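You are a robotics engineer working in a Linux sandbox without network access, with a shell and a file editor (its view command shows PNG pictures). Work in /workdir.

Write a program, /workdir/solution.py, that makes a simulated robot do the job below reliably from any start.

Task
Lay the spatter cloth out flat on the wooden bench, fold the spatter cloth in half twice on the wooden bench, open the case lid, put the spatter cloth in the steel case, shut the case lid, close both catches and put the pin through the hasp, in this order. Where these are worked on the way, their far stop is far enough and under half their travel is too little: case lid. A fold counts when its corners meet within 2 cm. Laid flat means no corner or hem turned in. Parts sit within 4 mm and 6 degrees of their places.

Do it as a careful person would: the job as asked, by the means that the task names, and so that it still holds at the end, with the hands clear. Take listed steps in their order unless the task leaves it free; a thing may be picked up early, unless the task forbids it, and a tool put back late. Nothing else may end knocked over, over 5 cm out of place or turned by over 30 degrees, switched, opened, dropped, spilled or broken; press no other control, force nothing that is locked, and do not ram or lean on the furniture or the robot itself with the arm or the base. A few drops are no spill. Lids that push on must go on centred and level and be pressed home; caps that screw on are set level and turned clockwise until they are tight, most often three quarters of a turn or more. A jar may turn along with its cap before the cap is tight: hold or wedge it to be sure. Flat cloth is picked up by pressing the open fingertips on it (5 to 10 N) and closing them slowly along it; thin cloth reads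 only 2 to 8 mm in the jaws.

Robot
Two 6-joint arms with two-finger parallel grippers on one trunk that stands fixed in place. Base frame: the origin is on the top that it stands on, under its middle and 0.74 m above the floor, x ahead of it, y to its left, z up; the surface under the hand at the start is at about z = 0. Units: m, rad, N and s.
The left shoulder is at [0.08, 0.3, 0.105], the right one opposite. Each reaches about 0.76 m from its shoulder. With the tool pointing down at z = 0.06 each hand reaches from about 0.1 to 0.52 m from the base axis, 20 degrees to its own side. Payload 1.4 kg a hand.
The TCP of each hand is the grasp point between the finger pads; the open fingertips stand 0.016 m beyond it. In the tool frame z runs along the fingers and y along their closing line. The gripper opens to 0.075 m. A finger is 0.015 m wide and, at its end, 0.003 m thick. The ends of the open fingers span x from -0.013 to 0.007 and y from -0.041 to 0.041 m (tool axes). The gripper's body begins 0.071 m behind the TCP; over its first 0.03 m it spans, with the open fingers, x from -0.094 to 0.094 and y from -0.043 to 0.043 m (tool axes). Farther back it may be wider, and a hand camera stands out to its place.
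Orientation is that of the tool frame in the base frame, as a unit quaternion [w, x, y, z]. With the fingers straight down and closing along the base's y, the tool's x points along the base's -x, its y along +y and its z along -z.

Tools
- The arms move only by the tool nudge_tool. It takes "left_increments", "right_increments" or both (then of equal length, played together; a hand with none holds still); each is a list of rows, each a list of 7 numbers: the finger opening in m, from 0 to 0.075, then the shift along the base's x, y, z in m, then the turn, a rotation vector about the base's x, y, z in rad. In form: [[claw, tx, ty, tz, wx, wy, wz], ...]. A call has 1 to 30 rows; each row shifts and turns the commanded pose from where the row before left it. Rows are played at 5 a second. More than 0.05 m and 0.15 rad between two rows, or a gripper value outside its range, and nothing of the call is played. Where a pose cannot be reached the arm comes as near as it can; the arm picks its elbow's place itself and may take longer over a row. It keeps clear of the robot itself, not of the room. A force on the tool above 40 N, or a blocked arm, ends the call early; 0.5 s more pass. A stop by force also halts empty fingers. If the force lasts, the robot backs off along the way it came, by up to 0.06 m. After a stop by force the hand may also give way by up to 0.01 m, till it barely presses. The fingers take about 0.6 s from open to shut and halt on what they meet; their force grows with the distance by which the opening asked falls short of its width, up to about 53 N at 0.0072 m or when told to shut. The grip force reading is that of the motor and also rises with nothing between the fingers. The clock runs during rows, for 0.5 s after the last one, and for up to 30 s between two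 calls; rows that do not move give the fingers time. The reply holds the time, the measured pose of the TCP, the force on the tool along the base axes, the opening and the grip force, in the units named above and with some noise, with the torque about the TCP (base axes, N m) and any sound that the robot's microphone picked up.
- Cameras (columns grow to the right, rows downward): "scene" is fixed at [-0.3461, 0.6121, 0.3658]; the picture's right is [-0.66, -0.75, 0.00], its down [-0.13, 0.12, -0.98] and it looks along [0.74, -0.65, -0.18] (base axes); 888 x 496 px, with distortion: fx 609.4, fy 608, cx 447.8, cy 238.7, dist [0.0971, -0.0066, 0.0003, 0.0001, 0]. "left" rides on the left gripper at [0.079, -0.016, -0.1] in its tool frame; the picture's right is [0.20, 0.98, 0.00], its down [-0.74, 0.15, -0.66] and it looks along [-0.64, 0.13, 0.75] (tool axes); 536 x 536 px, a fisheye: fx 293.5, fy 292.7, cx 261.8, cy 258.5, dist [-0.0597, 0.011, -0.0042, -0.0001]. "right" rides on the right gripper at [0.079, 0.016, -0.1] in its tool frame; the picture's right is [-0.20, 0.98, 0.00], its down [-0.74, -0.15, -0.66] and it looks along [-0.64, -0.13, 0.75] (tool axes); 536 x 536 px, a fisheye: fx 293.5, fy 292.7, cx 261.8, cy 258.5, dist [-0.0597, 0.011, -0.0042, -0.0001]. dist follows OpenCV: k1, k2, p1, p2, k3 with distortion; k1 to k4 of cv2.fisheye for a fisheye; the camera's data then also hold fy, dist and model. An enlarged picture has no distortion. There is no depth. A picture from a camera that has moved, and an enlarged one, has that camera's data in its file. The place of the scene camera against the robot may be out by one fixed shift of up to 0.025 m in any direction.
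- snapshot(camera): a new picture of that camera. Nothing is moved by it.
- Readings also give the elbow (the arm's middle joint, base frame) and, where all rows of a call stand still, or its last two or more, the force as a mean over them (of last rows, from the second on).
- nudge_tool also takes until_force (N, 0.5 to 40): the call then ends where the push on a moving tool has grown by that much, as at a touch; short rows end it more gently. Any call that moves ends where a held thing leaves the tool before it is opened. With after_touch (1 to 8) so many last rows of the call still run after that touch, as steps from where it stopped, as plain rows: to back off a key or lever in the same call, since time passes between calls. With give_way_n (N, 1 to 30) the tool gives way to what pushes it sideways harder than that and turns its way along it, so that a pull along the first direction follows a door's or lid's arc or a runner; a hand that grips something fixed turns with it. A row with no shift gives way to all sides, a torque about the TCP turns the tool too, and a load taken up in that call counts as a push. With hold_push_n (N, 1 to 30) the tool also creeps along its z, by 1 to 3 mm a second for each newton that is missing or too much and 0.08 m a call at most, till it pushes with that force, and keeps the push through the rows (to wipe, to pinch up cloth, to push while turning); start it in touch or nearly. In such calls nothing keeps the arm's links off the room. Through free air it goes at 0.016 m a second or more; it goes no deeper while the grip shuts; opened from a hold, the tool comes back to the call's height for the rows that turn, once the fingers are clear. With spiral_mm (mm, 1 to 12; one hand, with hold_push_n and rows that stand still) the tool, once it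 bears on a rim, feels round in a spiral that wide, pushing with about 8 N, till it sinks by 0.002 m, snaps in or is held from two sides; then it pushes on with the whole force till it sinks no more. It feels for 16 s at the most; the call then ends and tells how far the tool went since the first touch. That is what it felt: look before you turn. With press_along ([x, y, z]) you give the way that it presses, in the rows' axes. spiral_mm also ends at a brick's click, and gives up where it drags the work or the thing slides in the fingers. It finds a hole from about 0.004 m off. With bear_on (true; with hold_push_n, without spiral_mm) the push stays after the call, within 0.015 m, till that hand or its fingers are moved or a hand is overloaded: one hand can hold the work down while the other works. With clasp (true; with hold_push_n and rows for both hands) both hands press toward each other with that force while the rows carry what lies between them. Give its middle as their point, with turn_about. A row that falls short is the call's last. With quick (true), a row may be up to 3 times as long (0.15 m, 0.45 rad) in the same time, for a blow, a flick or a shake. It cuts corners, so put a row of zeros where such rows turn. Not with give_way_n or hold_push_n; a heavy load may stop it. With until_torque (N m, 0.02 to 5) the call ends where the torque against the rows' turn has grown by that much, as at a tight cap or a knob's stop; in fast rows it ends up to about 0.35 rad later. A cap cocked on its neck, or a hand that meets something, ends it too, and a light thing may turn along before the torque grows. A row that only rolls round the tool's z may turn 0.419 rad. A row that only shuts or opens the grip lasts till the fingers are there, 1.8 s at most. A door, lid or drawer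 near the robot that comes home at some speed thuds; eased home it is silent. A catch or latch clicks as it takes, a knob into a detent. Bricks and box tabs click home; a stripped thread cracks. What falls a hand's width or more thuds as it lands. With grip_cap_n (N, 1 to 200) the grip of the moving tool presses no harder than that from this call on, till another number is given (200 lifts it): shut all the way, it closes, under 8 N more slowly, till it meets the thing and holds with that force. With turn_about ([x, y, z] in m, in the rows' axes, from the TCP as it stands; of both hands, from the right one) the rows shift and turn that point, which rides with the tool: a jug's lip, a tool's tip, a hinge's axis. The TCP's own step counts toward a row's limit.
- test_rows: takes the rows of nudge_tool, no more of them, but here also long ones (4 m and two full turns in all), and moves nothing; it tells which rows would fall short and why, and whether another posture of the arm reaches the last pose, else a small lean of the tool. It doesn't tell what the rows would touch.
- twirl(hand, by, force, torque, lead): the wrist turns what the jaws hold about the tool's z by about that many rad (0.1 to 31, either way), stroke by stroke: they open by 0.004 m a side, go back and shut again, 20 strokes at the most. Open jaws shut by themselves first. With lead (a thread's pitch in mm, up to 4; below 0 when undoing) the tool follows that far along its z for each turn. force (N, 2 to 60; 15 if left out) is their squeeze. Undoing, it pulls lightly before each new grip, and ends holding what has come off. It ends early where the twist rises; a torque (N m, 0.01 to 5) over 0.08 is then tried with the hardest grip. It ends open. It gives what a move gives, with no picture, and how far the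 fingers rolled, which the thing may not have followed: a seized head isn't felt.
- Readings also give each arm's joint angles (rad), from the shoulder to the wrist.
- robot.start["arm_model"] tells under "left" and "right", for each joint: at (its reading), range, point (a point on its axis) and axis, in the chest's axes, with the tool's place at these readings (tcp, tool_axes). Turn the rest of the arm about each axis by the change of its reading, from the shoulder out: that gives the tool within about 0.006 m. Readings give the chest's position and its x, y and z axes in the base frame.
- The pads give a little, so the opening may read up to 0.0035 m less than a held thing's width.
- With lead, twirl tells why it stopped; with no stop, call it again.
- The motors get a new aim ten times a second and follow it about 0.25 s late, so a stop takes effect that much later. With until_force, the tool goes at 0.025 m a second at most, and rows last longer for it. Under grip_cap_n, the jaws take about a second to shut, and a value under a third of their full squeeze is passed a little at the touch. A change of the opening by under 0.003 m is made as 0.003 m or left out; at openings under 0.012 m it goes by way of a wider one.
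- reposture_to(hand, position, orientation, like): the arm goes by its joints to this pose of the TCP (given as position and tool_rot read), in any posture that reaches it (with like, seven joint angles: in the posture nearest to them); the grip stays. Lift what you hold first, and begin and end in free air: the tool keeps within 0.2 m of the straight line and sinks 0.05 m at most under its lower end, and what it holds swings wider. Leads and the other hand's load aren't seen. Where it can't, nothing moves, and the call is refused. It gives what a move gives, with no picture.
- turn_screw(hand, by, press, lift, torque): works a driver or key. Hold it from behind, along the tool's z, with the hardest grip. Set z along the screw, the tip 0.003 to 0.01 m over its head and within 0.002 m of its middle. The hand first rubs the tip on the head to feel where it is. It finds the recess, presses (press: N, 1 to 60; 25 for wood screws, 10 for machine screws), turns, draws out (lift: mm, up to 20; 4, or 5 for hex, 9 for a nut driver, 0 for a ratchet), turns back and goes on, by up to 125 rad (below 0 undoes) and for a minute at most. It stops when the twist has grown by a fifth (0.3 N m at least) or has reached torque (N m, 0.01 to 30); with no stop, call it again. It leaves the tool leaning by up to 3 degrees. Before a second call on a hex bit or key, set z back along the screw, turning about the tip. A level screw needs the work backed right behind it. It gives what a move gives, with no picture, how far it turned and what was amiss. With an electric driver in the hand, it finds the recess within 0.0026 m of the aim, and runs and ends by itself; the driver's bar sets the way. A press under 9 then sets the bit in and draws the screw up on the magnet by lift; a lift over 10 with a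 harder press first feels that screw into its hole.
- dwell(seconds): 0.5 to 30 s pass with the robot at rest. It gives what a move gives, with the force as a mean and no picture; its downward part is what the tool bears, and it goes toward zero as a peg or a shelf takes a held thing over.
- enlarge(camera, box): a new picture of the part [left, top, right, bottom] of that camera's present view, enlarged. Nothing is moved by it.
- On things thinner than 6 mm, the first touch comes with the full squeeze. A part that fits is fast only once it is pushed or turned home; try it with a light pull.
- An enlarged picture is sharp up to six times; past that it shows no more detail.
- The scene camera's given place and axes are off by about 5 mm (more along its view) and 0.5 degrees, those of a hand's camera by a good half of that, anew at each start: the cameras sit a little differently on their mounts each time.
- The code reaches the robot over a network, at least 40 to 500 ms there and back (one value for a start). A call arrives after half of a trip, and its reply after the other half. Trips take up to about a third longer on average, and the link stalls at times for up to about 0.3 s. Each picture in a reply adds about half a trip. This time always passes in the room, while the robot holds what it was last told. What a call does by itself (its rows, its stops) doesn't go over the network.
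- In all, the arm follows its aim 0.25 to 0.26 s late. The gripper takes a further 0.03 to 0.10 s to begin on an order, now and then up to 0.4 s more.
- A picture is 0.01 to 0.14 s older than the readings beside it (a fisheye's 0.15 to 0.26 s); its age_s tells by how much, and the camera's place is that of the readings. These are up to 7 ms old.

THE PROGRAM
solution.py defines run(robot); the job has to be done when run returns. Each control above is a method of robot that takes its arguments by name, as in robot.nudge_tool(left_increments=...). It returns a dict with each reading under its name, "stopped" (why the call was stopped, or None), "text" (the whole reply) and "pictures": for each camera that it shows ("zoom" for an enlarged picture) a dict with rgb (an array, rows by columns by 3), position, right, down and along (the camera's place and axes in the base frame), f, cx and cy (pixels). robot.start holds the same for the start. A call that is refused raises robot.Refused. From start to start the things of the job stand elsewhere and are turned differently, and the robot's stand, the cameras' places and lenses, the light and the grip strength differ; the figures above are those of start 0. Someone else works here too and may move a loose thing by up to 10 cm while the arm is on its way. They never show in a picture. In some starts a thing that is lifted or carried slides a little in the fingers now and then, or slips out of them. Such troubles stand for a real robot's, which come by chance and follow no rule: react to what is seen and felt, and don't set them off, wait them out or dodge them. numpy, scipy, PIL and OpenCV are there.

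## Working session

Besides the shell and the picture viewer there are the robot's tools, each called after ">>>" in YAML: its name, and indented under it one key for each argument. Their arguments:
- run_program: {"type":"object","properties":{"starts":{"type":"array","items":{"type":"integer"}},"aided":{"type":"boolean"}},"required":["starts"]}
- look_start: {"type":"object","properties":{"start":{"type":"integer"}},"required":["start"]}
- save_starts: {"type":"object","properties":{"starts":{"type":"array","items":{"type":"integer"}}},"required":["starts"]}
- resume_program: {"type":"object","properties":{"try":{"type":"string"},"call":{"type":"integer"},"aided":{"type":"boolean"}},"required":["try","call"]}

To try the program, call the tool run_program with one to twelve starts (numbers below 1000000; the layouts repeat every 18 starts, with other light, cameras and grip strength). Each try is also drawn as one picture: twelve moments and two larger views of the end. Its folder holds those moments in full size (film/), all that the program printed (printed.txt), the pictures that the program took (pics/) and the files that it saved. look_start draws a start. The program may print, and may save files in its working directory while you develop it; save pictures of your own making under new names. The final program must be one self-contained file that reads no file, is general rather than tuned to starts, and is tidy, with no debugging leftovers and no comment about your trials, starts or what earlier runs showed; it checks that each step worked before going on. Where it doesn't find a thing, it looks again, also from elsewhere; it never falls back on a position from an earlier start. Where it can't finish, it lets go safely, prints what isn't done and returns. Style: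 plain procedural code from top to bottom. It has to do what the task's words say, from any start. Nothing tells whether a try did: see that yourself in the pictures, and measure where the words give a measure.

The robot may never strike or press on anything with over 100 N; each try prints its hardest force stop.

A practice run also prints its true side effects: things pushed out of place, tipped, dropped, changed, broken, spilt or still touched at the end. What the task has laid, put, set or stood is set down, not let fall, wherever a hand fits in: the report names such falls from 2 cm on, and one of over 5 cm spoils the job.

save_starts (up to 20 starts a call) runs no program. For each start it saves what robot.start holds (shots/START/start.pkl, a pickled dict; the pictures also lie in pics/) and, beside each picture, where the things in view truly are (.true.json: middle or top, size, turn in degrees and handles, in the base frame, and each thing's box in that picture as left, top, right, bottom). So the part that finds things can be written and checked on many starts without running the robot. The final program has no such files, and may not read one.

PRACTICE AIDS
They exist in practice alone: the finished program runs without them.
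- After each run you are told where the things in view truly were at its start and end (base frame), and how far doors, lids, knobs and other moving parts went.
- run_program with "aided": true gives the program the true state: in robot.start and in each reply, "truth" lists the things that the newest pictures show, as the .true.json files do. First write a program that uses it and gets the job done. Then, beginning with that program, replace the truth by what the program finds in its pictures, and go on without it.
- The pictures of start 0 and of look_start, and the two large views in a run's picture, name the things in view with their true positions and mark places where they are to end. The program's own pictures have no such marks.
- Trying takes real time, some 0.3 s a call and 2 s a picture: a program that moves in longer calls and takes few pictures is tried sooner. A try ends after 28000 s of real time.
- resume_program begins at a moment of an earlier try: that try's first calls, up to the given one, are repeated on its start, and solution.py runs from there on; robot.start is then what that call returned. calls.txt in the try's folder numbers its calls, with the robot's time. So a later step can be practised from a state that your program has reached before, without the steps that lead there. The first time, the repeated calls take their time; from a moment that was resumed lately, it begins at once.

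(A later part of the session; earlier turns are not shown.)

```bash
cd /workdir/src; cat g_fold.py
```

```text
# ---------------------------------------------------------------- folding

# A fold is pinched up as a ridge along the middle line. Hung from it and drawn along, both halves come down as one.
GATHER = 0.047  # the opening from which a ridge is pinched up
TENT = 0.068  # at this height of the ridge the cloth is taut, and its ends still lie on the bench
PACKET = 0.135  # how far the twice folded cloth hangs below the fingertips
TWO_LAYERS, FOUR_LAYERS = 0.00195, 0.00285  # the jaws read more than this on so many layers


def drape(places, way, length, ends, lean):
    """Hang the held cloth over these places, and draw it along `way` as it sinks, so that all layers trail."""
    draw(places, way, [(0, length + 0.02)], 0.003, step=0.015)
    look("right"); state("hang")  # dev
    draw(places, way, [(0.02, length + 0.004), (0.05, length - 0.012), (0.085, length - 0.025)], 0.01, step=0.012)
    S.held.update({hand: spin(lean * np.cross(UP, way)) @ S.held[hand] for hand in places})
    draw(places, way, ends, 0.003, step=0.012)
    look("right"); state("draped"); note("lean", *(tip_pose(h)[1][:, 2] for h in places))  # dev


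def slip_off(hands, way):
    """Let go of a crease, and draw the fingers off it along `way` and up."""
    fingers(hands, [0.012, 0.022, 0.022, 0.022])
    carry({hand: [tip_pose(hand)[0] + ahead * way + z * UP for ahead, z in ((0.04, 0.03), (0.05, 0.08))] for hand in hands}, 0.012)


def close_lightly():
    """Shut the right hand slowly on what stands between its fingers. True if it then holds all four layers."""
    for _ in range(3):
        openings = [*np.arange(0, width("right") - 0.003, 0.004)[::-1], 0, 0]
        if not play({"right": [[opening, 0, 0, 0.0002 * (-1) ** k, 0, 0, 0] for k, opening in enumerate(openings)]}):
            break
    S.held["right"] = tip_pose("right")[1]
    look("right"); state("closed"); note("closed", width("right"))  # dev
    return FOUR_LAYERS < width("right") < 0.012


def hems_about(view, way, inward, offsets, at):
    """How far the cloth reaches on the bench behind and ahead of the fingertips that carry this view's camera."""
    tip, steps = tip_pose(view["hand"])[0], np.arange(0.03, 0.21, CELL)
    reaches = [reach_of(view, tip + at * inward, sign * way, steps, (offsets - at)[:, None] * inward) for sign in (-1, 1)]
    note("hems", view["hand"], 1000 * np.array(reaches), "true", np.sort(1000 * (true_corners() - tip) @ way).round(), width(view["hand"]))  # dev
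    LOG[-1].update(tag=f"hems{tip[2] > .03 and S.grip[view['hand']] == 0:d}", way=way)  # dev
    return reaches


def on_edge(view, edge, inward):
    """A point of the cloth's edge, set right by a close view of it."""
    lines = np.arange(-0.07, 0.071, 0.005)[:, None] * np.cross(UP, inward)
    off = reach_of(view, edge, -inward, np.arange(-0.03, 0.036, CELL), lines)
    note("on_edge", view["hand"], 1000 * off)  # dev
    if not abs(off) < 0.02:
        raise Failed("the cloth has been moved")
    return edge - 0.6 * off * inward


def on_middle(hand, edge, way, inward):
    """The middle of a full-length edge of the cloth, set right by a look from above it."""
    view = look(hand)
    behind, ahead = hems_about(view, way, inward, np.arange(0.01, 0.12, 0.005), 0.03)
    off = (tip_pose(hand)[0] - edge) @ way + (ahead - behind) / 2
    if not (abs(behind + ahead - CLOTH) < 0.03 and abs(off) < 0.02):
        raise Failed("the cloth has been moved")
    return on_edge(view, edge, inward) + 0.7 * off * way


def pinch_middle(mask):
    """Pinch up a ridge across the flat cloth, a hand at each end of it. Returns these ends, and the way across it."""
    corners = outer_corners(mask)
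    ends = {"left": corners[[0, 3]].mean(0), "right": corners[[1, 2]].mean(0)}
    way, (x, y, _) = into_cloth(ends), in_bench(ends["right"])
    inward = {hand: SIDE[hand] * np.cross(way, UP) for hand in SIDE}
    insets = {"left": 0.021, "right": max(0.022, (x < TRAY_X + 0.04) * (TRAY_Y + 0.02 - y))}
    points = {hand: ends[hand] + insets[hand] * inward[hand] for hand in SIDE}
    axes, cost = stances(points, dict.fromkeys(SIDE, heading(way)), GATHER, S.tilt, 1)
    note("ridge1", cost, *(x for h in SIDE for x in (axes[h][:, 0], axes[h][:, 2])), S.trim, S.tilt)  # dev
    if cost > 8:
        turn_cloth(middle_of(mask), lane_middle(), wrap(S.bench[2] - heading(way)))
        raise Failed("the cloth lay out of reach")
    for hand in ("right", "left"):
        insets[hand] += 0.007 * (axes[hand][:, 0] @ inward[hand] > 0)
        hover(hand, points[hand], axes[hand], GATHER)
    for hand in SIDE:
        points[hand] = on_middle(hand, ends[hand], way, inward[hand]) + insets[hand] * inward[hand] + S.trim[hand] * way
    pinch(points)
    return {hand: points[hand] - 0.0015 * inward[hand] + S.touched[hand] * UP for hand in SIDE}, way


def halves_match(way, least, most, thickness):
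    """True if the cloth reaches equally far behind and ahead of both hands, and in all from `least` to `most`.

    What is out goes into the next pinch: its place, or its tilt where one fingertip has only pushed the cloth along."""
    good = True
    for hand in SIDE:
        behind, ahead = hems_about(look(hand), way, SIDE[hand] * np.cross(way, UP), np.arange(0, 0.09, 0.005), -0.015)
        firm, out = width(hand) > thickness, np.nan_to_num(ahead - behind)
        good &= firm and abs(out + 0.001) < 0.012 and least < ahead + behind < most
        if firm:
            S.trim[hand] += np.clip(0.08 * out, -0.0015, 0.0015)
        else:
            S.tilt[hand] = np.clip(S.tilt[hand] - np.clip(2 * out, -0.035, 0.035), -0.08, 0.08)
        note("MISS1", hand, 1000 * (ahead - behind), 1000 * (ahead + behind), width(hand), good)  # dev
    return good


def fold_first(mask):
    """Fold the flat cloth into a strip that lies across the lane, its crease toward the robot."""
    ends, way = pinch_middle(mask)
    if not halves_match(way, CLOTH - 0.055, CLOTH - 0.027, TWO_LAYERS):
        undo_pinch(SIDE, GATHER + 0.012)
        raise Failed("the ridge was not pinched up well")
    draw(ends, way, [(0, TENT)], 0.003, step=0.012)
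    if not halves_match(way, 0.175, 0.225, TWO_LAYERS / 2):
        draw(ends, way, [(0.03, 0.055), (0.05, 0.02)], 0.01, step=0.012)
        let_go(SIDE, 0.04)
        raise Failed("the ridge was off the middle")
    length, span = (CLOTH - GATHER) / 2 + 0.006, size(between_hands())
    carry({hand: [tip_pose(hand)[0] * [1, 1, 0] + (length + 0.025) * UP] for hand in SIDE}, 0.015)
    turn_held(SIDE, S.bench[2] - heading(way))
    places = abreast(min(out_from_robot(0.445), 0.105), LANE, 0, span)
    drape(places, -away(), length, [(0.135, length - 0.07), (0.175, 0.03), (0.19, 0.016)], 0.6)
    slip_off(SIDE, -0.6 * away())


def pull_ridge(mask, tilt):
    """Pinch the strip at its crease, where both layers come, and pull till a ridge runs right across it.

    Returns the middle of the ridge, and the way across it."""
    box = bundle(mask)[0]
    way, across = unit(box[1] - box[0]), unit(box[3] - box[0])
    crease = edge_of(mask, -across)
    R, cost = stance("right", crease + 0.011 * across, heading(way), 0.068, tilt)
    note("ridge2", cost, R[:, 2], crease)  # dev
    hover("right", crease + 0.011 * across, R, 0.068)
    point = on_middle("right", crease, way, across) + 0.011 * across
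    if not (pinch({"right": point}) and width("right") > FOUR_LAYERS):
        undo_pinch(["right"], OPEN)
        raise Failed("not both layers were pinched up")
    state("gathered")  # dev
    for pull, height in ((0.06, 0.017), (0.07, 0.028)):
        draw({"right": point}, -across, [(pull, height)], step=0.005)
        reach = sum(hems_about(look("right"), way, across, np.arange(0, 0.14, 0.005), 0.135))
        state(f"pull{1000 * pull:.0f}")  # dev
        if not reach > 0.264:
            break
    return point + (0.07 - pull) * across, way


def ends_about(way):
    """How far the strip reaches behind and ahead of the right hand, which holds its middle."""
    return hems_about(look("right"), way, np.cross(UP, way), np.arange(-0.06, 0.061, 0.005), 0.06)


def raise_ridge(point, way):
    """Let go of the ridge, take it anew at its middle and raise it. True if it is held deep and evenly."""
    for _ in range(3):
        fingers(["right"], [0.012, 0.03])
        shift(["right"], 0.035 * UP)
        go("right", point + 0.05 * UP, stance("right", point + 0.01 * UP, heading(way), 0.046)[0], grip=0.046)
        look("right"); state("over")  # dev
        go("right", point + 0.015 * UP)
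        settle({"right": point + 0.0095 * UP})
        if close_lightly():
            if not sum(ends_about(way)) > 0.25:
                break
            draw({"right": point}, way, [(0, 0.04)], 0.003, step=0.012)
    held = width("right") > FOUR_LAYERS
    draw({"right": point}, way, [(0, TENT)], 0.003, step=0.012)
    behind, ahead = ends_about(way)
    state("tent"); note("MISS2", 1000 * (ahead - behind), 1000 * (ahead + behind))  # dev
    return held and holds("right") and abs(ahead - behind - 0.0045) < 0.0085 and 0.12 < ahead + behind < 0.183


def lay_packet(way):
    """Lift the cloth by its held middle, and lay it down on the bench with the new crease to the right."""
    right = np.cross(away(), UP)
    turn_held(["right"], heading(right) - heading(way))
    carry({"right": [tip_pose("right")[0] * [1, 1, 0] + (PACKET + 0.025) * UP]}, 0.012)
    path = [(0.11, PACKET - 0.03), (0.145, PACKET - 0.045), (0.175, PACKET - 0.075), (0.19, 0.035), (0.2, 0.016), (0.215, 0.012)]
    drape({"right": at_bench(out_from_robot(0.3), -0.18)}, right, PACKET, path, 0.6)
    slip_off(["right"], 0.6 * right)


def straighten(mask):
    """Draw the ends of the rumpled strip apart."""
    x, outward = in_bench(middle_of(mask))[0], {hand: SIDE[hand] * np.cross(UP, away()) for hand in SIDE}
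    drag({hand: (edge_of(mask, out) - 0.025 * out, at_bench(x, LANE) + 0.135 * out) for hand, out in outward.items()})


def is_folded(mask, length):
    """True if an outline is that of the cloth folded evenly to half its breadth and to this length."""
    sides = bundle(mask)[1]
    note("folded?", sides, fill_of(mask))  # dev
    return fill_of(mask) > 0.89 and abs(sides[0] - length - 0.007) < 0.016 and abs(sides[1] - CLOTH / 2 - 0.006) < 0.015


def fold_second():
    """Fold the strip into a packet, anew while its ridge comes up unevenly. True if an even packet then lies there."""
    tilts, drags = [0, 0.025, -0.02, 0.045, 0, 0.025], 0
    while True:
        mask = survey(lane_middle())[1]
        state("fold1")  # dev
        if tilts and is_folded(mask, CLOTH):
            with another_try():
                point, way = pull_ridge(mask, tilts.pop(0))
                if raise_ridge(point, way):
                    lay_packet(way)
                    mask = survey(lane_middle())[1]
                    state("fold2")  # dev
                    return is_folded(mask, CLOTH / 2)
                draw({"right": point}, way, [(0, 0.022)], 0.01, step=0.012)
                let_go(["right"], 0.03)
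        elif tilts and drags < 4 and bundle(mask)[1][0] < CLOTH - 0.005:
            straighten(mask)
            drags += 1
        else:
            return False


def open_strip(mask, inset):
    """Lift the strip by the far corners of its top layer, so that it falls open, and lay it down."""
    ends = dict(zip(SIDE, outer_corners(mask)[[3, 2]]))
    way = into_cloth(ends)
    points = {hand: end - (0.014 + inset) * way + inset * SIDE[hand] * np.cross(way, UP) for hand, end in ends.items()}
    axes, cost = stances(points, dict.fromkeys(SIDE, heading(way)), 0.042, S.tilt, 1)
    note("open_strip", cost)  # dev
    if cost > 8:
        raise Failed("the cloth lay out of reach")
    for hand in ("right", "left"):
        hover(hand, points[hand], axes[hand], 0.042)
    if not pinch(points) or max(map(width, SIDE)) > FOUR_LAYERS:
        undo_pinch(SIDE, 0.05)
        raise Failed("the top layer was not held alone")
    turn_held(SIDE, S.bench[2] - heading(way))
    swap_hems()


def shake_out(mask, opening):
    """Lift the cloth by the far left corner of its top layer, so that it falls open, and lay it along the lane."""
    corner = outer_corners(mask)[3]
    point = corner + (opening / 2 + 0.025) * unit(middle_of(mask) - corner)
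    hover("right", point, stance("right", point, S.bench[2], opening)[0], opening)
    if not pinch({"right": point}, 9):
        raise Failed("the pinch missed")
    start, end = at_bench(out_from_robot(0.39), LANE + 0.1), at_bench(out_from_robot(0.27), LANE - 0.12)
    carry({"right": [point + 0.15 * UP, start + 0.4 * UP]})
    scene()  # dev
    draw({"right": start}, end - start, [(0, 0.37), (0.25, 0.28), (0.6, 0.14), (1, RELEASE)], 0.01)
    let_go(["right"])


def unfold():
    """Undo folds that have gone wrong."""
    mask = survey(lane_middle())[1]
    ways = [(open_strip, inset) for inset in (0.022, 0.034, 0.046) if bundle(mask)[1][0] > 0.22]
    for undo, measure in ways + [(shake_out, opening) for opening in (0.045, 0.06, 0.07)]:
        with another_try():
            return undo(mask, measure)
        mask = survey(lane_middle())[1]
        state("unfold")  # dev


def fold_twice():
    """Lay the cloth flat and fold it twice, anew from where it is not as it should be."""
    S.trim = {"left": 0.0, "right": -0.0025}  # the right fingertips creep ahead as they press
    S.tilt = dict.fromkeys(SIDE, 0.0)
    while True:
        mask = lay_flat()
        with another_try():
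            fold_first(mask)
            if fold_second():
                return
            unfold()


# ---------------------------------------------------------------- putting the cloth in the case

def take_packet(mask, bite):
    """Take the packet by its crease, one finger of the right hand below it. Returns the way from there into it."""
    box = bundle(mask)[0]
    inward = unit(box[0] - box[1])
    crease, grip = edge_of(mask, -inward), bite * inward + 0.0115 * UP
    tilts = {tilt: stance("right", crease + grip, heading(inward), 0.032, tilt) for tilt in (0.75, 0.65, 0.55, 0.45)}
    tilt = min(tilts, key=lambda tilt: tilts[tilt][1] - 3 * tilt)
    R, cost = tilts[tilt]
    note("take_packet", cost, tilt, R[:, 2], bite)  # dev
    if cost > 8:
        raise Failed("the cloth lay out of reach")
    back = -0.035 * R[:, 2]
    hover("right", crease + grip + back - 0.02 * UP, R, 0.032)
    go("right", crease + grip + back, step=0.02)
    point = on_edge(look("right"), crease, inward) + grip
    state("near")  # dev
    settle({"right": point + back}, 0.002)
    go("right", point + 0.003 * UP, step=0.01)
    settle({"right": point}, 0.0015)
    look("right"); state("round")  # dev
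    if not close_lightly():
        slip_off(["right"], -0.6 * inward)
        raise Failed("not all layers were held")
    S.held["right"] = spin(tilt * np.cross(UP, inward)) @ R
    return inward


def lay_in_case(inward):
    """Carry the packet, held by its crease, over the open case and lay it on the floor from the hinge on."""
    way, places = level(S.case[2] - np.pi / 2), {"right": at_case(0, 0.092, 0.004)}
    turn_held(["right"], heading(way) - heading(-inward))
    carry({"right": [tip_pose("right")[0] * [1, 1, 0] + (PACKET + 0.09) * UP]}, step=0.012)
    draw(places, way, [(0.15, PACKET + 0.09), (0.06, PACKET + 0.08), (0.04, PACKET + 0.025)], 0.01, step=0.015)
    scene()  # dev
    drape(places, way, PACKET, [(0.125, PACKET - 0.075), (0.15, 0.032), (0.16, 0.016)], 0.35)
    slip_off(["right"], 0.3 * way)


def lies_in_case():
    """True if views from above show cloth on the case's floor and none on or over its walls."""
    x, y = np.meshgrid(*[np.arange(-0.14, 0.14, 0.002)] * 2)
    ring, views = np.maximum(abs(x), abs(y)), []
    for _ in range(2):
        views.append(look_over("right", square(at_case(0, 0, 0.004), 0.2), views, 0.3))
    orange = np.min([sample(view, (orangeness(view) > 0.5) | (unhidden(view) == 0), at_case(x, y, 0.05)) for view in views], 0)
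    seen = np.max([sample(view, unhidden(view), at_case(x, y, 0.05)) for view in views], 0)
    inside, over = ((orange * seen)[where].sum() * 0.002 ** 2 for where in (ring < 0.1, ring > 0.107))
    state("stowed"); note("in case", inside, over)  # dev
    return inside > 0.008 and over < 0.0001


def stow():
    for bite in (0.011, 0.016, 0.021, 0.016, 0.026):
        mask = survey(lane_middle())[1]
        state("packet")  # dev
        with another_try():
            lay_in_case(take_packet(mask, bite))
            if lies_in_case():
                return
    raise Failed("the cloth is not in the case")
```

```bash
cd /workdir/src; cat d_hold.py e_see.py
```

```text
# ---------------------------------------------------------------- taking and carrying

HOVER = 0.06
RELEASE = 0.029  # from this height the pinched pleat springs open as it lands


def heading(v):
    return np.arctan2(v[..., 1], v[..., 0])


def level(angle):
    """The level unit vector with this heading."""
    return np.stack([np.cos(angle), np.sin(angle), 0 * angle], -1)


def wrap(angle, period=2 * np.pi):
    return (angle + period / 2) % period - period / 2


def strain(hand, q, grip, want=0.015, **room):
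    """A cost that is nil where the arm has room in its joints and round it, and passes 1 where it has too little."""
    return (np.maximum(0.16 - joint_room(q), 0) / 0.09) ** 4 + (
        np.maximum(want - clearance(hand, q, grip, **room), 0) / (want - 0.004)) ** 4


def stance(hand, point, closing, grip, tilt=0.0, toward=(0, 0, 0), camera=(0, 0, 0), **room):
    """The best tool axes for a pinch at a point along the heading `closing`, and their cost.

    The fingertips are level, or by `tilt` the one ahead is higher. If they can, they point down and so far `toward`,
    and the hand's camera stands out to the side `camera`."""
    yaw, lean = (a.ravel() for a in np.meshgrid(closing + np.radians(np.arange(0, 360, 5)), np.arange(-0.75, 0.8, 0.05)))
    R = hand_axes(yaw, lean)
    cost = size(R[..., 2] * [1, 1, 0] - toward) ** 2 + 8 * wrap(yaw + np.pi / 2 - closing, np.pi) ** 2
    cost += size(np.array(camera)) * (R[..., 0] @ camera < 0)
    R, cost = spin(tilt * level(closing - np.pi / 2)) @ R[cost < 2], cost[cost < 2]
    for rise in (0, HOVER):
        q = joints_at(hand, point + rise * UP, R)
        cost = cost + strain(hand, q, grip, **room) + 0.015 * np.nan_to_num((q[:, 4:] ** 2).sum(1))
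    return R[np.argmin(cost)], cost.min()


def stances(points, closings, grip, tilts, cameras_out=0):
    """The tool axes for hands that pinch at the same time and keep clear of each other, and the greater cost."""
    axes, costs, other = {}, {}, False
    for hand in ("left", "right", "left"):
        across = points[OTHER[hand]] - points[hand]
        toward = unit(across) * max(0, 6 * (0.205 - size(across)))
        axes[hand], costs[hand] = stance(hand, points[hand], closings[hand], grip, tilts[hand], toward,
                                         -cameras_out * unit(across), other=other)
        other = joints_at(hand, points[hand] + HOVER / 2 * UP, axes[hand])
    return axes, max(costs.values())


def hover(hand, point, R, opening):
    if not travel(hand, joints_at(hand, point + HOVER * UP, R), grip=opening):
        raise Failed(f"the {hand} arm was kept from its place")


def bear_down(points, push):
    """From above them, set the fingertips on these points and press."""
    follow({hand: line(hand, point + 0.012 * UP) for hand, point in points.items()}, 0.02)
    settle({hand: point + 0.009 * UP for hand, point in points.items()}, 0.002)
    shift(points, -0.012 * UP, 0.007)
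    play({hand: [[S.grip[hand], 0, 0, 0, 0, 0, 0]] * 5 for hand in points}, hold_push_n=push, press_along=[0, 0, -1])


def pinch(points, push=7):
    """From above it, press the open fingertips on the cloth and close them along it. True if cloth is then held."""
    bear_down(points, push)
    for hand in points: look(hand)  # dev
    for _ in range(3):
        steps = np.arange(0, max(map(width, points)) - 0.003, 0.004)[::-1]
        rows = [[opening, 0, 0, 0, 0, 0, 0] for opening in [*steps, 0]]
        if not play(dict.fromkeys(points, rows), hold_push_n=push, press_along=[0, 0, -1]):
            break
    S.held.update({hand: tip_pose(hand)[1] for hand in points})
    S.touched.update({hand: tip_pose(hand)[0][2] for hand in points})
    ease(points, 0.015)
    for hand in points: look(hand); note("pinched", hand, width(hand))  # dev
    return all(map(holds, points))


def undo_pinch(hands, opening, push=7):
    """Press pinched cloth back on the bench and open the fingertips along it, so that it lies flat again."""
    bear_down({hand: tip_pose(hand)[0] * [1, 1, 0] for hand in hands}, push)
    rows = [[step, 0, 0, 0, 0, 0, 0] for step in np.arange(0.012, opening, 0.004)]
    play(dict.fromkeys(hands, rows), hold_push_n=push, press_along=[0, 0, -1])
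    shift(hands, 0.09 * UP, 0.04)


def holds(hand):
    return width(hand) > 0.00025


def ease(hands, height, within=0.006):
    """Take the push off the bench."""
    aims = {hand: tip_pose(hand)[0] * [1, 1, 0] + height * UP for hand in hands}
    shift(hands, (0.012 + height) * UP)
    settle(aims, within)


def plan_carry(hand, route, beside):
    """Joint readings that take the fingertips along a route, the jaws kept square to the cloth as the arm allows."""
    start, R = tip_pose(hand)
    points = through([start, *route], 6)
    turning = Rotation.from_matrix(S.held[hand] @ R.T).as_rotvec()
    wishes = spin(np.linspace(0, 1, len(points))[:, None] * turning) @ R
    path = [joints(hand)]
    for k, (point, wish) in enumerate(zip(points[1:], wishes[1:]), 1):
        hem, other = np.cross(wish[:, 1], UP), beside is not None and beside[k]
        for spread in (0.4, 0.12, 0.03):
            tries = spin(np.linspace(0, spread, 120)[:, None] * S.random.normal(size=(120, 3))) @ R
            q = joints_at(hand, point, tries)
            cost = 0.6 * angle_between(tries, wish) ** 2 + 2 * size(hem @ (tries - wish)) ** 2 + 0.2 * size(q - path[-1]) ** 2
            best = np.argmin(np.nan_to_num(cost + strain(hand, q, 0, 0.02, other=other), nan=1e9))
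            R = tries[best]
        path.append(q[best])


def carry(routes, step=0.02, **options):
    """Take the hands along their routes, turning them to the axes in S.held."""
    paths = {}
    for hand in ("left", "right", "left") if len(routes) > 1 else routes:
        paths[hand] = plan_carry(hand, routes[hand], paths.get(OTHER[hand]))
    for hand, path in paths.items():  # dev
        note("carry", hand, "room", joint_room(path).min(), "clear", clearance(hand, path, 0, other=paths.get(OTHER[hand], False)).min(), "jump", abs(np.diff(path, axis=0)).max(), "z", forward(hand, path[-1])[1][:, 2].round(2), "y", forward(hand, path[-1])[1][:, 1].round(2))  # dev
    return follow({hand: through(path, 4) for hand, path in paths.items()}, step, **options)


def turn_held(hands, angle):
    S.held.update({hand: turn(2, wrap(angle)) @ S.held[hand] for hand in hands})


def between_hands():
    return tip_pose("right")[0] - tip_pose("left")[0]


def abreast(x, y, z, span):
    """Places for the two hands side by side about a point of the bench's frame."""
    return {hand: at_bench(x, y + SIDE[hand] * span / 2, z) for hand in SIDE}


def stretch(most):
    """Move the hands apart till the cloth between them is taut. Returns how far apart they then are."""
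    way = unit(between_hands())
    while size(between_hands()) < most:
        stopped = play({hand: [[0, *(-0.003 * SIDE[hand] * way), 0, 0, 0], [0] * 7, [0] * 7] for hand in SIDE})
        pull = np.subtract(S.reply["left_force"], S.reply["right_force"]) @ way / 2
        note("span", size(between_hands()), "pull", pull)  # dev
        if stopped or pull > 3:
            break
    return size(between_hands())


def let_go(hands, opening=0.06):
    """Open the fingers where they are and lift them clear."""
    fingers(hands, [0.012, opening / 2, opening, opening])
    carry({hand: [tip_pose(hand)[0] + 0.07 * UP] for hand in hands})


def put_down():
    """Lower what the hands hold till it rests on something, and let go of it."""
    for hand in SIDE:
        if S.grip[hand] == 0 and holds(hand):
            shift([hand], -max(tip_pose(hand)[0][2] - 0.02, 0.001) * UP, 0.02, until_force=8)
    for hand in SIDE:
        fingers([hand], [max(S.grip[hand], 0.04)] * 2, grip_cap_n=200)
        if tip_pose(hand)[0][2] < 0.15:
            shift([hand], 0.07 * UP)


@contextlib.contextmanager
def another_try():
    """If the steps within fail, put down what is held and go on."""
    try:
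        yield
    except (Failed, S.robot.Refused):
        note("FAILED", traceback.format_exc()[-400:])  # dev
        put_down()


# ---------------------------------------------------------------- seeing the cloth

CLOTH = 0.303  # its side
CELL = 0.001
MAP_X, MAP_Y = np.arange(-0.40, 0.25, CELL), np.arange(-0.70, 0.0, CELL)  # in the bench's frame


def tints(view):
    """How much redder than green, and how much greener than blue, each pixel is; and the same for the wood."""
    rgb = np.log(cv2.GaussianBlur(view["rgb"].astype(np.float32), (0, 0), 0.8) + 3)
    red, yellow = rgb[..., 0] - rgb[..., 1], rgb[..., 1] - rgb[..., 2]
    wood = (red > 0.08) & (red < 0.33) & (yellow > 0.2) & (yellow < 0.55)
    usual = (np.median(red[wood]), np.median(yellow[wood])) if wood.sum() > 3000 else (0.2, 0.35)
    return red - usual[0], yellow - usual[1]


def orangeness(view):
    """About 1 on the cloth and 0 on the wood."""
    red, yellow = tints(view)
    return np.where(red > yellow + 0.4, 0, (red - 0.4 * yellow) / 0.21)


def wooden(view):
    red, yellow = tints(view)
    return (abs(red) < 0.1) & (abs(yellow) < 0.17) & (orangeness(view) < 0.5)


def unhidden(view):
    """The pixels that are inside the lens's circle and not behind the fingers or an arm."""
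    mask = np.zeros(view["rgb"].shape[:2], np.uint8)
    cv2.circle(mask, (int(view["cx"]), int(view["cy"])), 272, 1, -1)
    mask[:3] = mask[:, :3] = mask[:, -3:] = mask[355:] = 0
    p, R = true_tool(view["hand"], view["q"], S.errors[view["hand"]])
    finger = np.array([[0.009, -0.002, 0.019], [0.009, 0.006, 0.019], [0.009, 0.03, -0.054], [0.009, 0.03, -0.07],
                       [-0.05, -0.002, -0.06], [-0.013, -0.002, 0.016]]) + [0, view["grip"] / 2, 0]
    for side in (1, -1):
        cv2.fillPoly(mask, [project(view, p + (finger * [1, side, 1]) @ R.T).round().astype(np.int32)], 0)
    small = rays(view, np.mgrid[0:mask.shape[0]:4, 0:mask.shape[1]:4][::-1].transpose(1, 2, 0) + 1.5)
    hidden = behind_arms(view["eye"], small.reshape(-1, 3), *view["arms"]).reshape(small.shape[:2])
    return mask * ~cv2.resize(hidden.astype(np.uint8), mask.shape[::-1], interpolation=cv2.INTER_NEAREST).astype(bool)


def map_points(z=0.001):
    return at_bench(MAP_X[:, None], MAP_Y, z)


def from_map(pixels, z=0.001):
    return at_bench(MAP_X[0] + CELL * pixels[..., 1], MAP_Y[0] + CELL * pixels[..., 0], z)


def cloth_map(views, z=0.001):
    """The bench cells that the cloth covers in every view that shows them."""
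    points = map_points(z)
    seen = [sample(view, unhidden(view), points) > 0.99 for view in views]
    orange = np.min([np.where(s, sample(view, orangeness(view), points), 9) for view, s in zip(views, seen)], 0)
    seen = np.any(seen, 0)
    mask = cv2.morphologyEx((seen & (orange > 0.5)).astype(np.uint8), cv2.MORPH_CLOSE, np.ones((5, 5)))
    parts = blobs(mask, 3000)
    return cv2.drawContours(0 * mask, [outline(parts[0])], -1, 1, -1) if parts else None


def corners_of(mask):
    """The sharp, square corners of an outline, each with its two straight edges and how far these run."""
    line = from_map(outline(mask).astype(float))
    run = np.r_[0, np.cumsum(size(np.diff(line[::5], axis=0)))]
    line = np.stack([np.interp(np.arange(0, run[-1], CELL), np.interp(np.arange(len(line)) / 5, np.arange(len(run)), run), c)
                     for c in line.T], -1)
    ahead, behind = unit(np.roll(line, -18, 0) - line), unit(np.roll(line, 18, 0) - line)
    sharp = np.where(np.cross(ahead, behind)[:, 2] > 0, (ahead * behind).sum(1), -1)
    found = []
    for k in np.nonzero((sharp > -0.55) & (sharp >= np.max([np.roll(sharp, s) for s in range(-14, 15)], 0)))[0]:
        edges = []
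        for way in (1, -1):
            side = line[(k + way * np.arange(4, 330)) % len(line)]
            for count in (22, 30, 45, 70, 100, 130, 160, 190, 210, 230, 250, 270, 290):
                middle = side[:count].mean(0)
                along = np.linalg.svd(side[:count] - middle, full_matrices=False)[2][0]
                bow = size(np.cross(side[:count] - middle, along)).max()
                if count > 22 and bow > 0.0015 + 0.015 * count * CELL:
                    break
                if count <= 45:
                    edge = dict(middle=middle, along=along * np.sign(along @ (middle - line[k])), bow=bow)
                edge["run"] = (count + 4) * CELL
            edges.append(edge)
        a, b = edges
        skew = np.arcsin(np.clip(a["along"] @ b["along"], -1, 1))
        if abs(skew) < 0.6:
            gone = np.linalg.lstsq(np.c_[a["along"], -b["along"]], b["middle"] - a["middle"], rcond=None)[0][0]
            point = a["middle"] + gone * a["along"]
            doubt = abs(skew) / 0.2 + size(line - point).min() / 0.004 + (a["bow"] + b["bow"]) / 0.004
            found.append(dict(point=point, edges=edges, inward=unit(a["along"] + b["along"]), doubt=doubt))
    return found


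def roughness(view, points):
    """How strongly the cloth's shading breaks at a grid of points 1 mm apart: hems and creases stand out."""
    shade = np.log(sample(view, view["rgb"].sum(-1, dtype=np.float32), points) + 10)
    return abs(cv2.GaussianBlur(shade, (0, 0), 1.2) - cv2.GaussianBlur(shade, (0, 0), 3))


def corners_in(view):
    """The corners that one view shows clear of anything that hides the cloth, with how rough each is."""
    mask, found = cloth_map([view]), []
    for corner in [] if mask is None else corners_of(mask):
        a, b = (edge["along"] for edge in corner["edges"])
        steps = np.arange(-0.006, 0.06, CELL)
        patch = corner["point"] + steps[:, None, None] * a + steps[:, None] * b
        seen = sample(view, unhidden(view), patch) > 0.99
        if seen[:25, :25].all():
            inner = roughness(view, patch[10:, 10:])[3:-10, 3:-10][seen[13:-10, 13:-10]]
            found.append(dict(corner, rough=np.percentile(inner, 97)))
    return found


def sure_corners(views):
    """The corners on which views from different sides agree, and which so lie on the bench; the surest first."""
    sightings = sorted((c for view in views for c in corners_in(view)), key=lambda c: c["doubt"])
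    sure = []
    while sightings:
        first = sightings[0]
        alike = [size(c["point"] - first["point"]) < 0.01 and c["inward"] @ first["inward"] > 0.9 for c in sightings]
        group = [c for c, same in zip(sightings, alike) if same]
        sightings = [c for c, same in zip(sightings, alike) if not same]
        if len(group) > 1:
            points, rough = np.array([c["point"] for c in group]), min(c["rough"] for c in group)
            doubt = np.mean([c["doubt"] for c in group]) + size(points.std(0)) / 0.003 + min(rough / 0.06, 1.5)
            sure.append(dict(first, point=points.mean(0), rough=rough, doubt=doubt))
    return sorted(sure, key=lambda c: c["doubt"])


def survey(middle):
    """Views of the cloth, sought first about `middle`, that show all its rim twice; and its outline."""
    park("left")
    views, spots = [], square(middle, 0.36)
    for _ in range(4):
        views.append(look_over("right", spots, views))
        mask = cloth_map(views)
        if mask is None:
            spots = square(middle, 0.5, 7)
            continue
        rim = outline(cv2.dilate(mask, np.ones((15, 15))))
        spots = from_map(rim[::len(rim) // 36])
        if (np.sum([shows("right", view["q"], spots)[0] for view in views], 0) >= 2).all():
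            break
    if mask is None:
        raise Failed("the cloth was not found")
    return views, mask


def rim_of(mask):
    return from_map(outline(mask).astype(float))


def middle_of(mask):
    return from_map(np.argwhere(mask).mean(0)[::-1], 0)


def edge_of(mask, outward):
    """Where an outline ends along `outward` from its middle."""
    rim = rim_of(mask) - middle_of(mask)
    ends = rim[abs(rim @ np.cross(UP, outward)) < 0.025] @ outward
    return middle_of(mask) + np.percentile(ends[ends > 0], 70) * outward


def reach_of(view, point, outward, steps, lines):
    """How far a view shows the cloth to reach from a point along `outward`; NaN if it shows no edge within the steps.

    The edge is traced on parallel lines that start so far beside the point."""
    grid = point * [1, 1, 0] + CELL * UP + steps[:, None] * outward + lines[:, None]
    seen, cloth = sample(view, unhidden(view), grid) > 0.99, sample(view, orangeness(view), grid) > 0.5
    edge = (cloth & seen)[:, :-6] & np.all([(seen & ~cloth)[:, k:k - 6] for k in range(1, 6)], 0)
    found = edge.any(1)
    ends = steps[np.argmax(edge[found] * np.arange(edge.shape[1]), 1)] + CELL / 2
    return theilslopes(ends, lines[found] @ np.cross(UP, outward), method="joint")[1] if found.sum() > 5 else np.nan


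def corner_near(view, point, inward, reach=0.03):
    """The square corner that a view shows about a point, as (place, inward), or None."""
    steps, fits = np.arange(-reach, reach + 0.02, CELL), []
    orange, clear = np.clip(orangeness(view), 0, 1), unhidden(view)
    for angle in np.arange(-0.3, 0.31, 0.05):
        a, b = level(heading(inward) + angle - np.pi / 4), level(heading(inward) + angle + np.pi / 4)
        patch = point + steps[:, None, None] * a + steps[:, None] * b
        seen = (sample(view, clear, patch) > 0.99) & (size(patch - point - 0.01 * inward) < reach + 0.008)
        votes = (2 * sample(view, orange, patch) - 1) * seen
        within = votes[::-1, ::-1].cumsum(0).cumsum(1)[::-1, ::-1]
        i, j = np.unravel_index(np.argmax(within), within.shape)
        wrong = np.maximum(votes, 0).sum() - within[i, j]
        edges = min(seen[max(i - 3, 0), j:j + 25].sum(), seen[i:i + 25, max(j - 3, 0)].sum())
        if min(i, j) > 2 and edges > 8 and within[i, j] > 120 and wrong < 0.15 * within[i, j]:
            fits.append((wrong, patch[i, j] - CELL / 2 * (a + b), unit(a + b)))
    note("corner_near", *((min(f[0] for f in fits), min(fits, key=lambda fit: fit[0])[1] - point) if fits else ()))  # dev
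    return min(fits, key=lambda fit: fit[0])[1:] if fits else None


def into_cloth(corners):
    """The way into the cloth from the hem between a left and a right corner."""
    return np.cross(UP, unit(corners["right"] - corners["left"]) * [1, 1, 0])


def bundle(mask):
    """The least rectangle round an outline: its corners from the near left one counterclockwise, and its sides."""
    box = from_map(cv2.boxPoints(cv2.minAreaRect(outline(mask))))
    box = box[np.argsort((heading(box - box.mean(0)) - S.bench[2] - np.pi / 2) % (2 * np.pi))]
    return box, size(box[[1, 3]] - box[0])


def outer_corners(mask):
    """The points of an outline that reach farthest toward the corners of its rectangle, in the same order."""
    rim, (box, _) = rim_of(mask), bundle(mask)
    sides = unit(box - np.roll(box, 1, 0))
    return rim[np.argmax(rim @ (sides - np.roll(sides, -1, 0)).T, 0)] * [1, 1, 0]


def spread_of(mask):
    """The share of the whole cloth's area that an outline covers."""
    return mask.sum() * (CELL / CLOTH) ** 2


def fill_of(mask):
    """The share of the least rectangle round it that an outline covers."""
    return mask.sum() * CELL ** 2 / bundle(mask)[1].prod()


def turn_between(before, after):
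    """By how much an outline has turned counterclockwise since an earlier one."""
    angles, reaches = np.radians(np.arange(0, 360, 5)), []
    for mask in (before, after):
        rim = rim_of(mask) - middle_of(mask)
        reaches.append([(size(rim) * (abs(wrap(heading(rim) - angle)) < 0.07)).max() for angle in angles])
    steps = np.arange(-4, 28)
    return angles[1] * steps[np.argmax([np.corrcoef(np.roll(reaches[0], k), reaches[1])[0, 1] for k in steps])]
```

```bash
cd /workdir/src; cat f_flat.py z_main.py x25.py
```

```text
# ---------------------------------------------------------------- sliding the cloth on the bench

LANE = -0.33  # the middle line of the free bench, in the bench's frame


def out_from_robot(x):
    """The case frame's x for a place so far ahead of the robot."""
    return x - S.bench[0]


def away():
    return level(S.bench[2])


def plan_stroke(hand, start, end, shun=(0, 0, 0), other=False):
    """How the shut fingertips best slide from start to end, the hand leaning away from the direction `shun`.

    Returns the cost, the joint readings above the start, and those along the way."""
    share = np.array([0, 0, 0.33, 0.67, 1, 1])
    points = start + share[:, None] * (end - start) + np.array([HOVER, 0, 0, 0, 0, HOVER])[:, None] * UP
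    best = np.zeros(5)
    for spread in (1, 0.4, 0.15):
        tries = best + np.linspace(0, spread, 150)[:, None] ** 0.5 * S.random.normal(size=(150, 5)) * [0.5, 0.3, 0.35, 0.2, 1.2]
        lean, swing = (tries[:, [k]] + tries[:, [k + 1]] * (share - 0.5) for k in (0, 2))
        R = hand_axes(heading(points - arm_base(hand)), lean) @ turn(0, swing) @ turn(2, tries[:, 4:])
        q = joints_at(hand, points, R)
        cost = 2 + 2 * R[..., 2, 2] - 0.7 * R[..., 2] @ shun + 0.25 * (R[..., 0] @ unit(end - start)) ** 2
        cost = cost.mean(1) + strain(hand, q, 0, other=other).max(1) + 0.01 * tries[:, 4] ** 2
        best, path = tries[np.argmin(cost)], q[np.argmin(cost)]
    return SimpleNamespace(hand=hand, cost=cost.min(), above=path[0], whole=path, path=path[1:-1], start=start, end=end)


def set_on(stroke, push, from_outside=0.0):
    """Press the shut fingertips on the start of a stroke, coming in low from `from_outside` ahead of it."""
    hand, ahead = stroke.hand, from_outside * unit(stroke.end - stroke.start)
    R = true_tool(hand, stroke.above, S.errors[hand])[1]
    hover(hand, stroke.start + ahead, R, 0)
    bench = 0
    if from_outside:
        bear_down({hand: stroke.start + ahead}, 3)
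        bench = min(tip_pose(hand)[0][2], 0.007)
        ease([hand], bench + 0.012, 0.002)
    bear_down({hand: stroke.start + bench * UP}, push)


def slide(strokes, push):
    """Run the strokes, and go on by what the soft arms have stayed behind."""
    pressing = dict(hold_push_n=push, press_along=[0, 0, -1])
    if not follow({s.hand: through(s.path, 6) for s in strokes}, 0.012, **pressing):
        lags = {s.hand: (s.end - tip_pose(s.hand)[0]) * [1, 1, 0] for s in strokes}
        play({hand: [[0, *unit(lag) * np.clip(size(lag) - 0.01, 0, 0.04) / 4, 0, 0, 0]] * 4 for hand, lag in lags.items()}, **pressing)


def lift_off(hands):
    shift(hands, 0.09 * UP, 0.04)


def drag(moves, from_outside=0.0):
    """Press the cloth and slide it, with both hands at once if they can. moves: for each hand, start and end."""
    strokes, other = {}, False
    for hand in ("left", "right", "left") if len(moves) > 1 else moves:
        strokes[hand] = plan_stroke(hand, *moves[hand], other=other)
        other = strokes[hand].whole
    turns = [list(strokes.values())]
    if max(stroke.cost for stroke in turns[0]) > 3:
        turns = [[min((plan_stroke(hand, *move) for hand in SIDE), key=lambda stroke: stroke.cost)] for move in moves.values()]
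    for strokes in turns:
        note("drag", *(x for s in strokes for x in (s.hand, s.cost, in_bench(s.start), in_bench(s.end))))  # dev
        if max(stroke.cost for stroke in strokes) <= 3:
            if len(strokes) == 1:
                park(OTHER[strokes[0].hand])
            for stroke in strokes[::-1]:
                set_on(stroke, 6, from_outside)
            slide(strokes, 6)
            lift_off([stroke.hand for stroke in strokes])


def turn_cloth(middle, to, angle, push=5):
    """Press the open fingertips on the middle of the cloth, and turn it as they slide it to another place."""
    share = np.linspace(0, 1, 25)
    points = middle + share[:, None] * (to - middle)
    R = hand_axes(heading(middle - arm_base("right")) + np.linspace(-0.8, 0.8, 9)[:, None] + (share - 0.5) * angle)
    paths = joints_at("right", points, R)
    costs = strain("right", paths, OPEN).max(1) + 0.01 * abs(paths[..., 5]).max(1)
    note("turn", angle, costs.min())  # dev
    if not costs.min() < 3:
        return drag({"right": (middle, to)})
    hover("right", middle + 0.02 * UP, R[np.argmin(costs), 0], OPEN)
    bear_down({"right": middle + 0.003 * UP}, push)
    follow({"right": paths[np.argmin(costs)]}, 0.012, hold_push_n=push, press_along=[0, 0, -1])
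    lift_off(["right"])


def near_edge(hand):
    """The bench frame's x from which on a hand can pinch a corner at its side of the lane."""
    for x in out_from_robot(np.arange(0.15, 0.26, 0.01)):
        point = grip_place(hand, at_bench(x, LANE + SIDE[hand] * CLOTH / 2), S.bench[2])
        if stance(hand, point, S.bench[2], BITE + GAP, other=False)[1] < 0.15:
            break
    return x


def push_back(corners):
    """Slide corners that lie too near the robot away from it. True if there were any."""
    short = {hand: S.near[hand] - in_bench(corner)[0] for hand, corner in corners.items()}
    if max(short.values()) < 0.01:
        return False
    starts = {hand: corner * [1, 1, 0] + 0.062 * away() + 0.03 * SIDE[hand] * np.cross(away(), UP)
              for hand, corner in corners.items() if short[hand] > -0.01}
    drag({hand: (start, start + (max(short.values()) + 0.012) * away()) for hand, start in starts.items()})
    return True


# ---------------------------------------------------------------- taking a hem and laying it down

INSET = 0.018  # from a corner to the grip, along the hem
BITE, GAP = 0.038, 0.012  # from the hem to the finger on the cloth, and to the finger on the bench
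TUCK = 0.031  # how far the hem springs out from the fingertips when they open
HANG = 0.273  # how far the cloth hangs below them


def grip_place(hand, corner, way):
    """Where a hand pinches a corner, closing along the heading `way` into the cloth."""
    return corner * [1, 1, 0] + (BITE - GAP) / 2 * level(way) + INSET * level(way - SIDE[hand] * np.pi / 2)


def is_bare(view, point):
    spots = square(point, 0.01)[None]
    return sample(view, wooden(view) * unhidden(view), spots).mean() > 0.7


def take_corners(ends, tilt):
    """Pinch two corners, each across its own hem as far as the arms allow. True if both are held."""
    square_on = heading(into_cloth({hand: end["point"] for hand, end in ends.items()}))
    for share in (1, 0.6, 0.3, 0):
        ways = {hand: square_on + share * wrap(heading(end["inward"]) + SIDE[hand] * np.pi / 4 - square_on)
                for hand, end in ends.items()}
        points = {hand: grip_place(hand, end["point"], ways[hand]) for hand, end in ends.items()}
        axes, cost = stances(points, ways, BITE + GAP, dict.fromkeys(SIDE, tilt))
        if cost < 2:
            break
    note("take", cost, share, wrap(ways["left"] - square_on), wrap(ways["right"] - square_on))  # dev
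    if cost > 4:
        return False
    for hand in ("right", "left"):
        hover(hand, points[hand], axes[hand], BITE + GAP)
    for hand, end in ends.items():
        view = look(hand)
        seen = corner_near(view, end["point"], end["inward"])
        if seen is not None:
            points[hand] = grip_place(hand, seen[0], ways[hand])
        elif is_bare(view, end["point"] + 0.03 * end["inward"]):
            return False
    if not pinch(points):
        let_go(SIDE)
        return False
    for hand in SIDE:
        turn_held([hand], S.bench[2] - ways[hand])
    return True


def hang(x):
    """Lift the held hem over the lane and draw it taut. Returns the places at x on the bench for the hands."""
    span = min(size(between_hands()), 0.26) - 0.01
    places = abreast(max(x, out_from_robot(0.31)), LANE, HANG + 0.03, span)
    carry({hand: [(tip_pose(hand)[0] + place) / 2 + 0.04 * UP, place] for hand, place in places.items()}, step=0.025)
    if all(map(holds, SIDE)):
        span = stretch(0.266) - 0.004
    scene()  # dev
    return abreast(x, LANE, 0, span)


def draw(places, way, path, within=0.002, **options):
    """Take the hands through steps (ahead, height) from their places on the bench, and settle them at the last."""
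    routes = {hand: [place + ahead * way + z * UP for ahead, z in path] for hand, place in places.items()}
    carry(routes, **options)
    settle({hand: route[-1] for hand, route in routes.items()}, within)


def lay_sheet():
    """Hang the cloth by its held hem and lay it down toward the robot."""
    reach = out_from_robot(0.45 + 0.2 * max(S.bench[1] - 0.095, 0))
    places = hang(min(LEAFLET_X - 0.015, S.near["right"] + CLOTH, reach))
    draw(places, -away(), [(-0.02, HANG + 0.01)], 0.006)
    draw(places, -away(), [(-0.01, HANG - 0.016), (0.03, HANG - 0.04), (0.13, HANG - 0.11), (0.21, 0.072), (HANG, RELEASE)])
    let_go(SIDE)


def lay_lower_half():
    """Hang the cloth by its held hem and lay its lower half down away from the robot. Returns the start's places."""
    places = hang(min(out_from_robot(0.27), LEAFLET_X - 0.19))
    draw(places, away(), [(-0.018, HANG + 0.014)], 0.004, step=0.012)
    path = [(0.016, HANG - 0.014), (0.055, 0.235), (0.125, 0.18), (0.205, 0.092), (0.16, 0.082)]
    draw(places, away(), path, 0.006)
    return places


def swap_hems():
    """Lay the held cloth down so that its other hem lies nearest."""
    draw(lay_lower_half(), away(), [(0.125, 0.058), (0.112, RELEASE)], 0.006)
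    let_go(SIDE)


# ---------------------------------------------------------------- laying the cloth flat

PATIENCE = 1500  # by this time on the clock the cloth is given up


def near_ends(corners, mask):
    """The cloth's near left and near right corner; where none is seen, the rim's outermost point there."""
    rim, options = rim_of(mask), {}
    for hand, side in SIDE.items():
        inward = level(S.bench[2] - side * np.pi / 4)
        outermost = dict(point=rim[np.argmin(rim @ inward)], inward=inward, doubt=4.5, rough=1, seen=False)
        options[hand] = [dict(end, cost=end["doubt"] + (end["point"] - outermost["point"]) @ inward / 0.03 - 2 * end["inward"] @ inward)
                         for end in [outermost] + [dict(corner, seen=True) for corner in corners] if end["inward"] @ inward > 0.35]
    pairs = [(left, right) for left in options["left"] for right in options["right"]]
    return dict(zip(SIDE, min(pairs, key=lambda pair: pair[0]["cost"] + pair[1]["cost"] + 9 * (
        pair[0]["inward"] @ pair[1]["inward"] < -0.7) + 20 * (size(pair[0]["point"] - pair[1]["point"]) < 0.09))))


def hems_between(corners, mask):
    """How doubtful it is that a whole hem lies straight between two corners, and these; the surest first."""
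    hems, rim = [], rim_of(mask)
    for pair in itertools.permutations(corners, 2):
        ends = {hand: corner["point"] for hand, corner in zip(SIDE, pair)}
        way = into_cloth(ends)
        askew = [wrap(heading(corner["inward"]) - heading(way) + side * np.pi / 4) for corner, side in zip(pair, (1, -1))]
        short, bulge = CLOTH - size(ends["right"] - ends["left"]), -((rim - ends["left"]) @ way).min()
        hems.append((pair[0]["doubt"] + pair[1]["doubt"] + abs(np.array(askew)).sum() / 0.3 + max(short / 0.03, -short / 0.008)
                     + bulge / 0.015, ends))
    return sorted(hems, key=lambda hem: hem[0])


def best_hem(corners, mask, just_laid, hangs):
    """By how much the cloth must turn for the hem that is best to take to face the robot; None if none is seen.

    The more `hangs` have been in vain since the last turn, the sooner it is a side hem."""
    options = []
    for doubt, ends in hems_between(corners, mask):
        angle = wrap(S.bench[2] - heading(into_cloth(ends)))
        note("hem", doubt, angle, *map(truth_of, ends.values())) if doubt < 18 else 0  # dev
        if doubt < 14:
            options.append((doubt + min(2.5, 6.5 - 2 * hangs) * abs(np.sin(angle)) + (0.5 if just_laid else -1.5) * np.cos(angle), angle))
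    return min(options)[1] if options else None


def pull_out(ends):
    """Draw the two near corners toward the robot and apart."""
    moves = {}
    for hand, end in ends.items():
        start = end["point"] * [1, 1, 0] + (0.014 if end["seen"] and end["rough"] > 0.05 else 0.021) * end["inward"]
        x = in_bench(start)[0]
        x = min(x, np.clip(x - 0.035, S.near[hand] + 0.015, S.near["right"] + 0.035))
        moves[hand] = start, at_bench(x, LANE + SIDE[hand] * 0.131), end["inward"]
    drag(moves, 0.03)


def is_flat(mask):
    """True if an outline is that of the whole cloth, out to each corner."""
    corners = outer_corners(mask)
    sides, diagonals = size(corners - np.roll(corners, 1, 0)), size(corners[:2] - corners[2:])
    note("flat?", spread_of(mask), sides, diagonals)  # dev
    return spread_of(mask) > 0.955 and sides.min() > 0.925 * CLOTH and diagonals.min() > 0.945 * np.sqrt(2) * CLOTH


def lane_middle():
    return at_bench(out_from_robot(0.315), LANE)


def turn_heap(views, mask):
    """Turn the heap so that a corner of it points to the near left or the near right. Returns a new survey."""
    corners = sure_corners(views)
    aim = S.bench[2] + np.pi / 4 - (heading(corners[0]["inward"]) if corners else 0)
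    to_turn = 1.7 + wrap(aim - 1.7, np.pi / 2)
    for _ in range(3):
        if to_turn < 0.55:
            break
        turn_cloth(middle_of(mask), lane_middle(), min(1.15 * to_turn, 2.3))
        before, (views, mask) = mask, survey(lane_middle())
        to_turn -= turn_between(before, mask)
        state("turned"); note("to_turn", to_turn)  # dev
    return views, mask


def take_near_corners(views, mask):
    """Draw out the two corners that lie nearest and pinch them. Returns if both are held, and if they lay clean."""
    pulls, missed, tilts = 0, False, [0, 0, 0.05, -0.03, 0.05]
    while tilts and not is_flat(mask):
        ends = near_ends(sure_corners(views), mask)
        span = size(ends["left"]["point"] - ends["right"]["point"])
        note("ends", span, *(x for e in ends.values() for x in (truth_of(e["point"]), e["doubt"], e["rough"])))  # dev
        clean = span > 0.27 and max(end["rough"] for end in ends.values()) < 0.07
        unsure = span < 0.25 or not all(end["seen"] for end in ends.values())
        if missed or not clean and pulls < 1 + (spread_of(mask) < 0.8) * (int(span < 0.285) + unsure):
            pull_out(ends)
            pulls, missed = pulls + 1, False
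        else:
            tilt = tilts.pop(0)
            if len(tilts) < 2 or not push_back({hand: end["point"] for hand, end in ends.items()}):
                missed = not take_corners(ends, tilt)
                if not missed:
                    return True, clean
        views, mask = survey(middle_of(mask))
        state("near")  # dev
    return False, False


def lay_flat():
    """Hang the cloth by two corners and lay it down, till it lies flat. Returns its outline."""
    lays, hangs, turns = 0, 0, 0
    for attempt in itertools.count():
        if S.reply["clock"] > PATIENCE:
            raise Failed("the cloth does not come to lie as it should")
        views, mask = survey(lane_middle())
        state("flat")  # dev
        if is_flat(mask):
            return mask
        turned_in = lays > 0 and spread_of(mask) < 0.9 and fill_of(mask) > 0.93
        angle = best_hem(sure_corners(views), mask, lays > 0, hangs) if attempt and not turned_in else None
        if angle is None and spread_of(mask) < 0.42 and not attempt % 4:
            views, mask = turn_heap(views, mask)
        elif angle is not None and 0.55 < abs(angle) < 2.5 and turns < 3:
            turn_cloth(middle_of(mask), lane_middle(), np.clip(2 * angle, -2.3, 2.3))
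            lays, hangs, turns = 0, 0, turns + 1
            continue
        turns, swap = 0, lays > 0 if angle is None else abs(angle) >= 2.5
        with another_try():
            held, clean = take_near_corners(views, mask)
            swap = lays > 1 or turned_in or swap and not clean
            note("SWAP" if swap else "LAY", held, clean)  # dev
            if held:
                swap_hems() if swap else lay_sheet()
                lays, hangs = 0 if swap else lays + 1, hangs + 1


# ---------------------------------------------------------------- the job

def get_ready():
    find_case()
    S.near = {hand: near_edge(hand) for hand in SIDE}
    clear_lane()


def run(robot):
    begin(robot)
    steps = [(get_ready, "find the things"), (fold_twice, "lay the cloth flat and fold it twice"),
             (open_lid, "open the lid"), (stow, "put the cloth in the case"), (shut_lid, "shut the lid"),
             (close_catches, "close the catches"), (pin_the_hasp, "put the pin through the hasp")]
    try:
        while steps:
            steps[0][0]()
            steps.pop(0)
        for hand in SIDE:
            park(hand)
        print("Done.")
    except Exception as why:
        print(f"Stopped: {why}. Not done: {', '.join(name for _, name in steps) or 'nothing'}.")
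        put_down()


def spread4():
    c = true_corners(); return size(c[:, None] - c).max()
_is_folded, _unfold, _job = is_folded, unfold, main
def is_folded(mask, length):
    own = _is_folded(mask, length); c = true_corners(); d = np.sort(size(c[:, None] - c), 1)
    note('JUDGE', 'strip' if length > .2 else 'packet', own, 1000 * (d[:, 1].max() if length > .2 else spread4()))
    return own
def unfold():
    note('UNFOLD'); _unfold()
def main(robot):
    global LIMIT
    LIMIT = 1130
    _job(robot); note('END')
```

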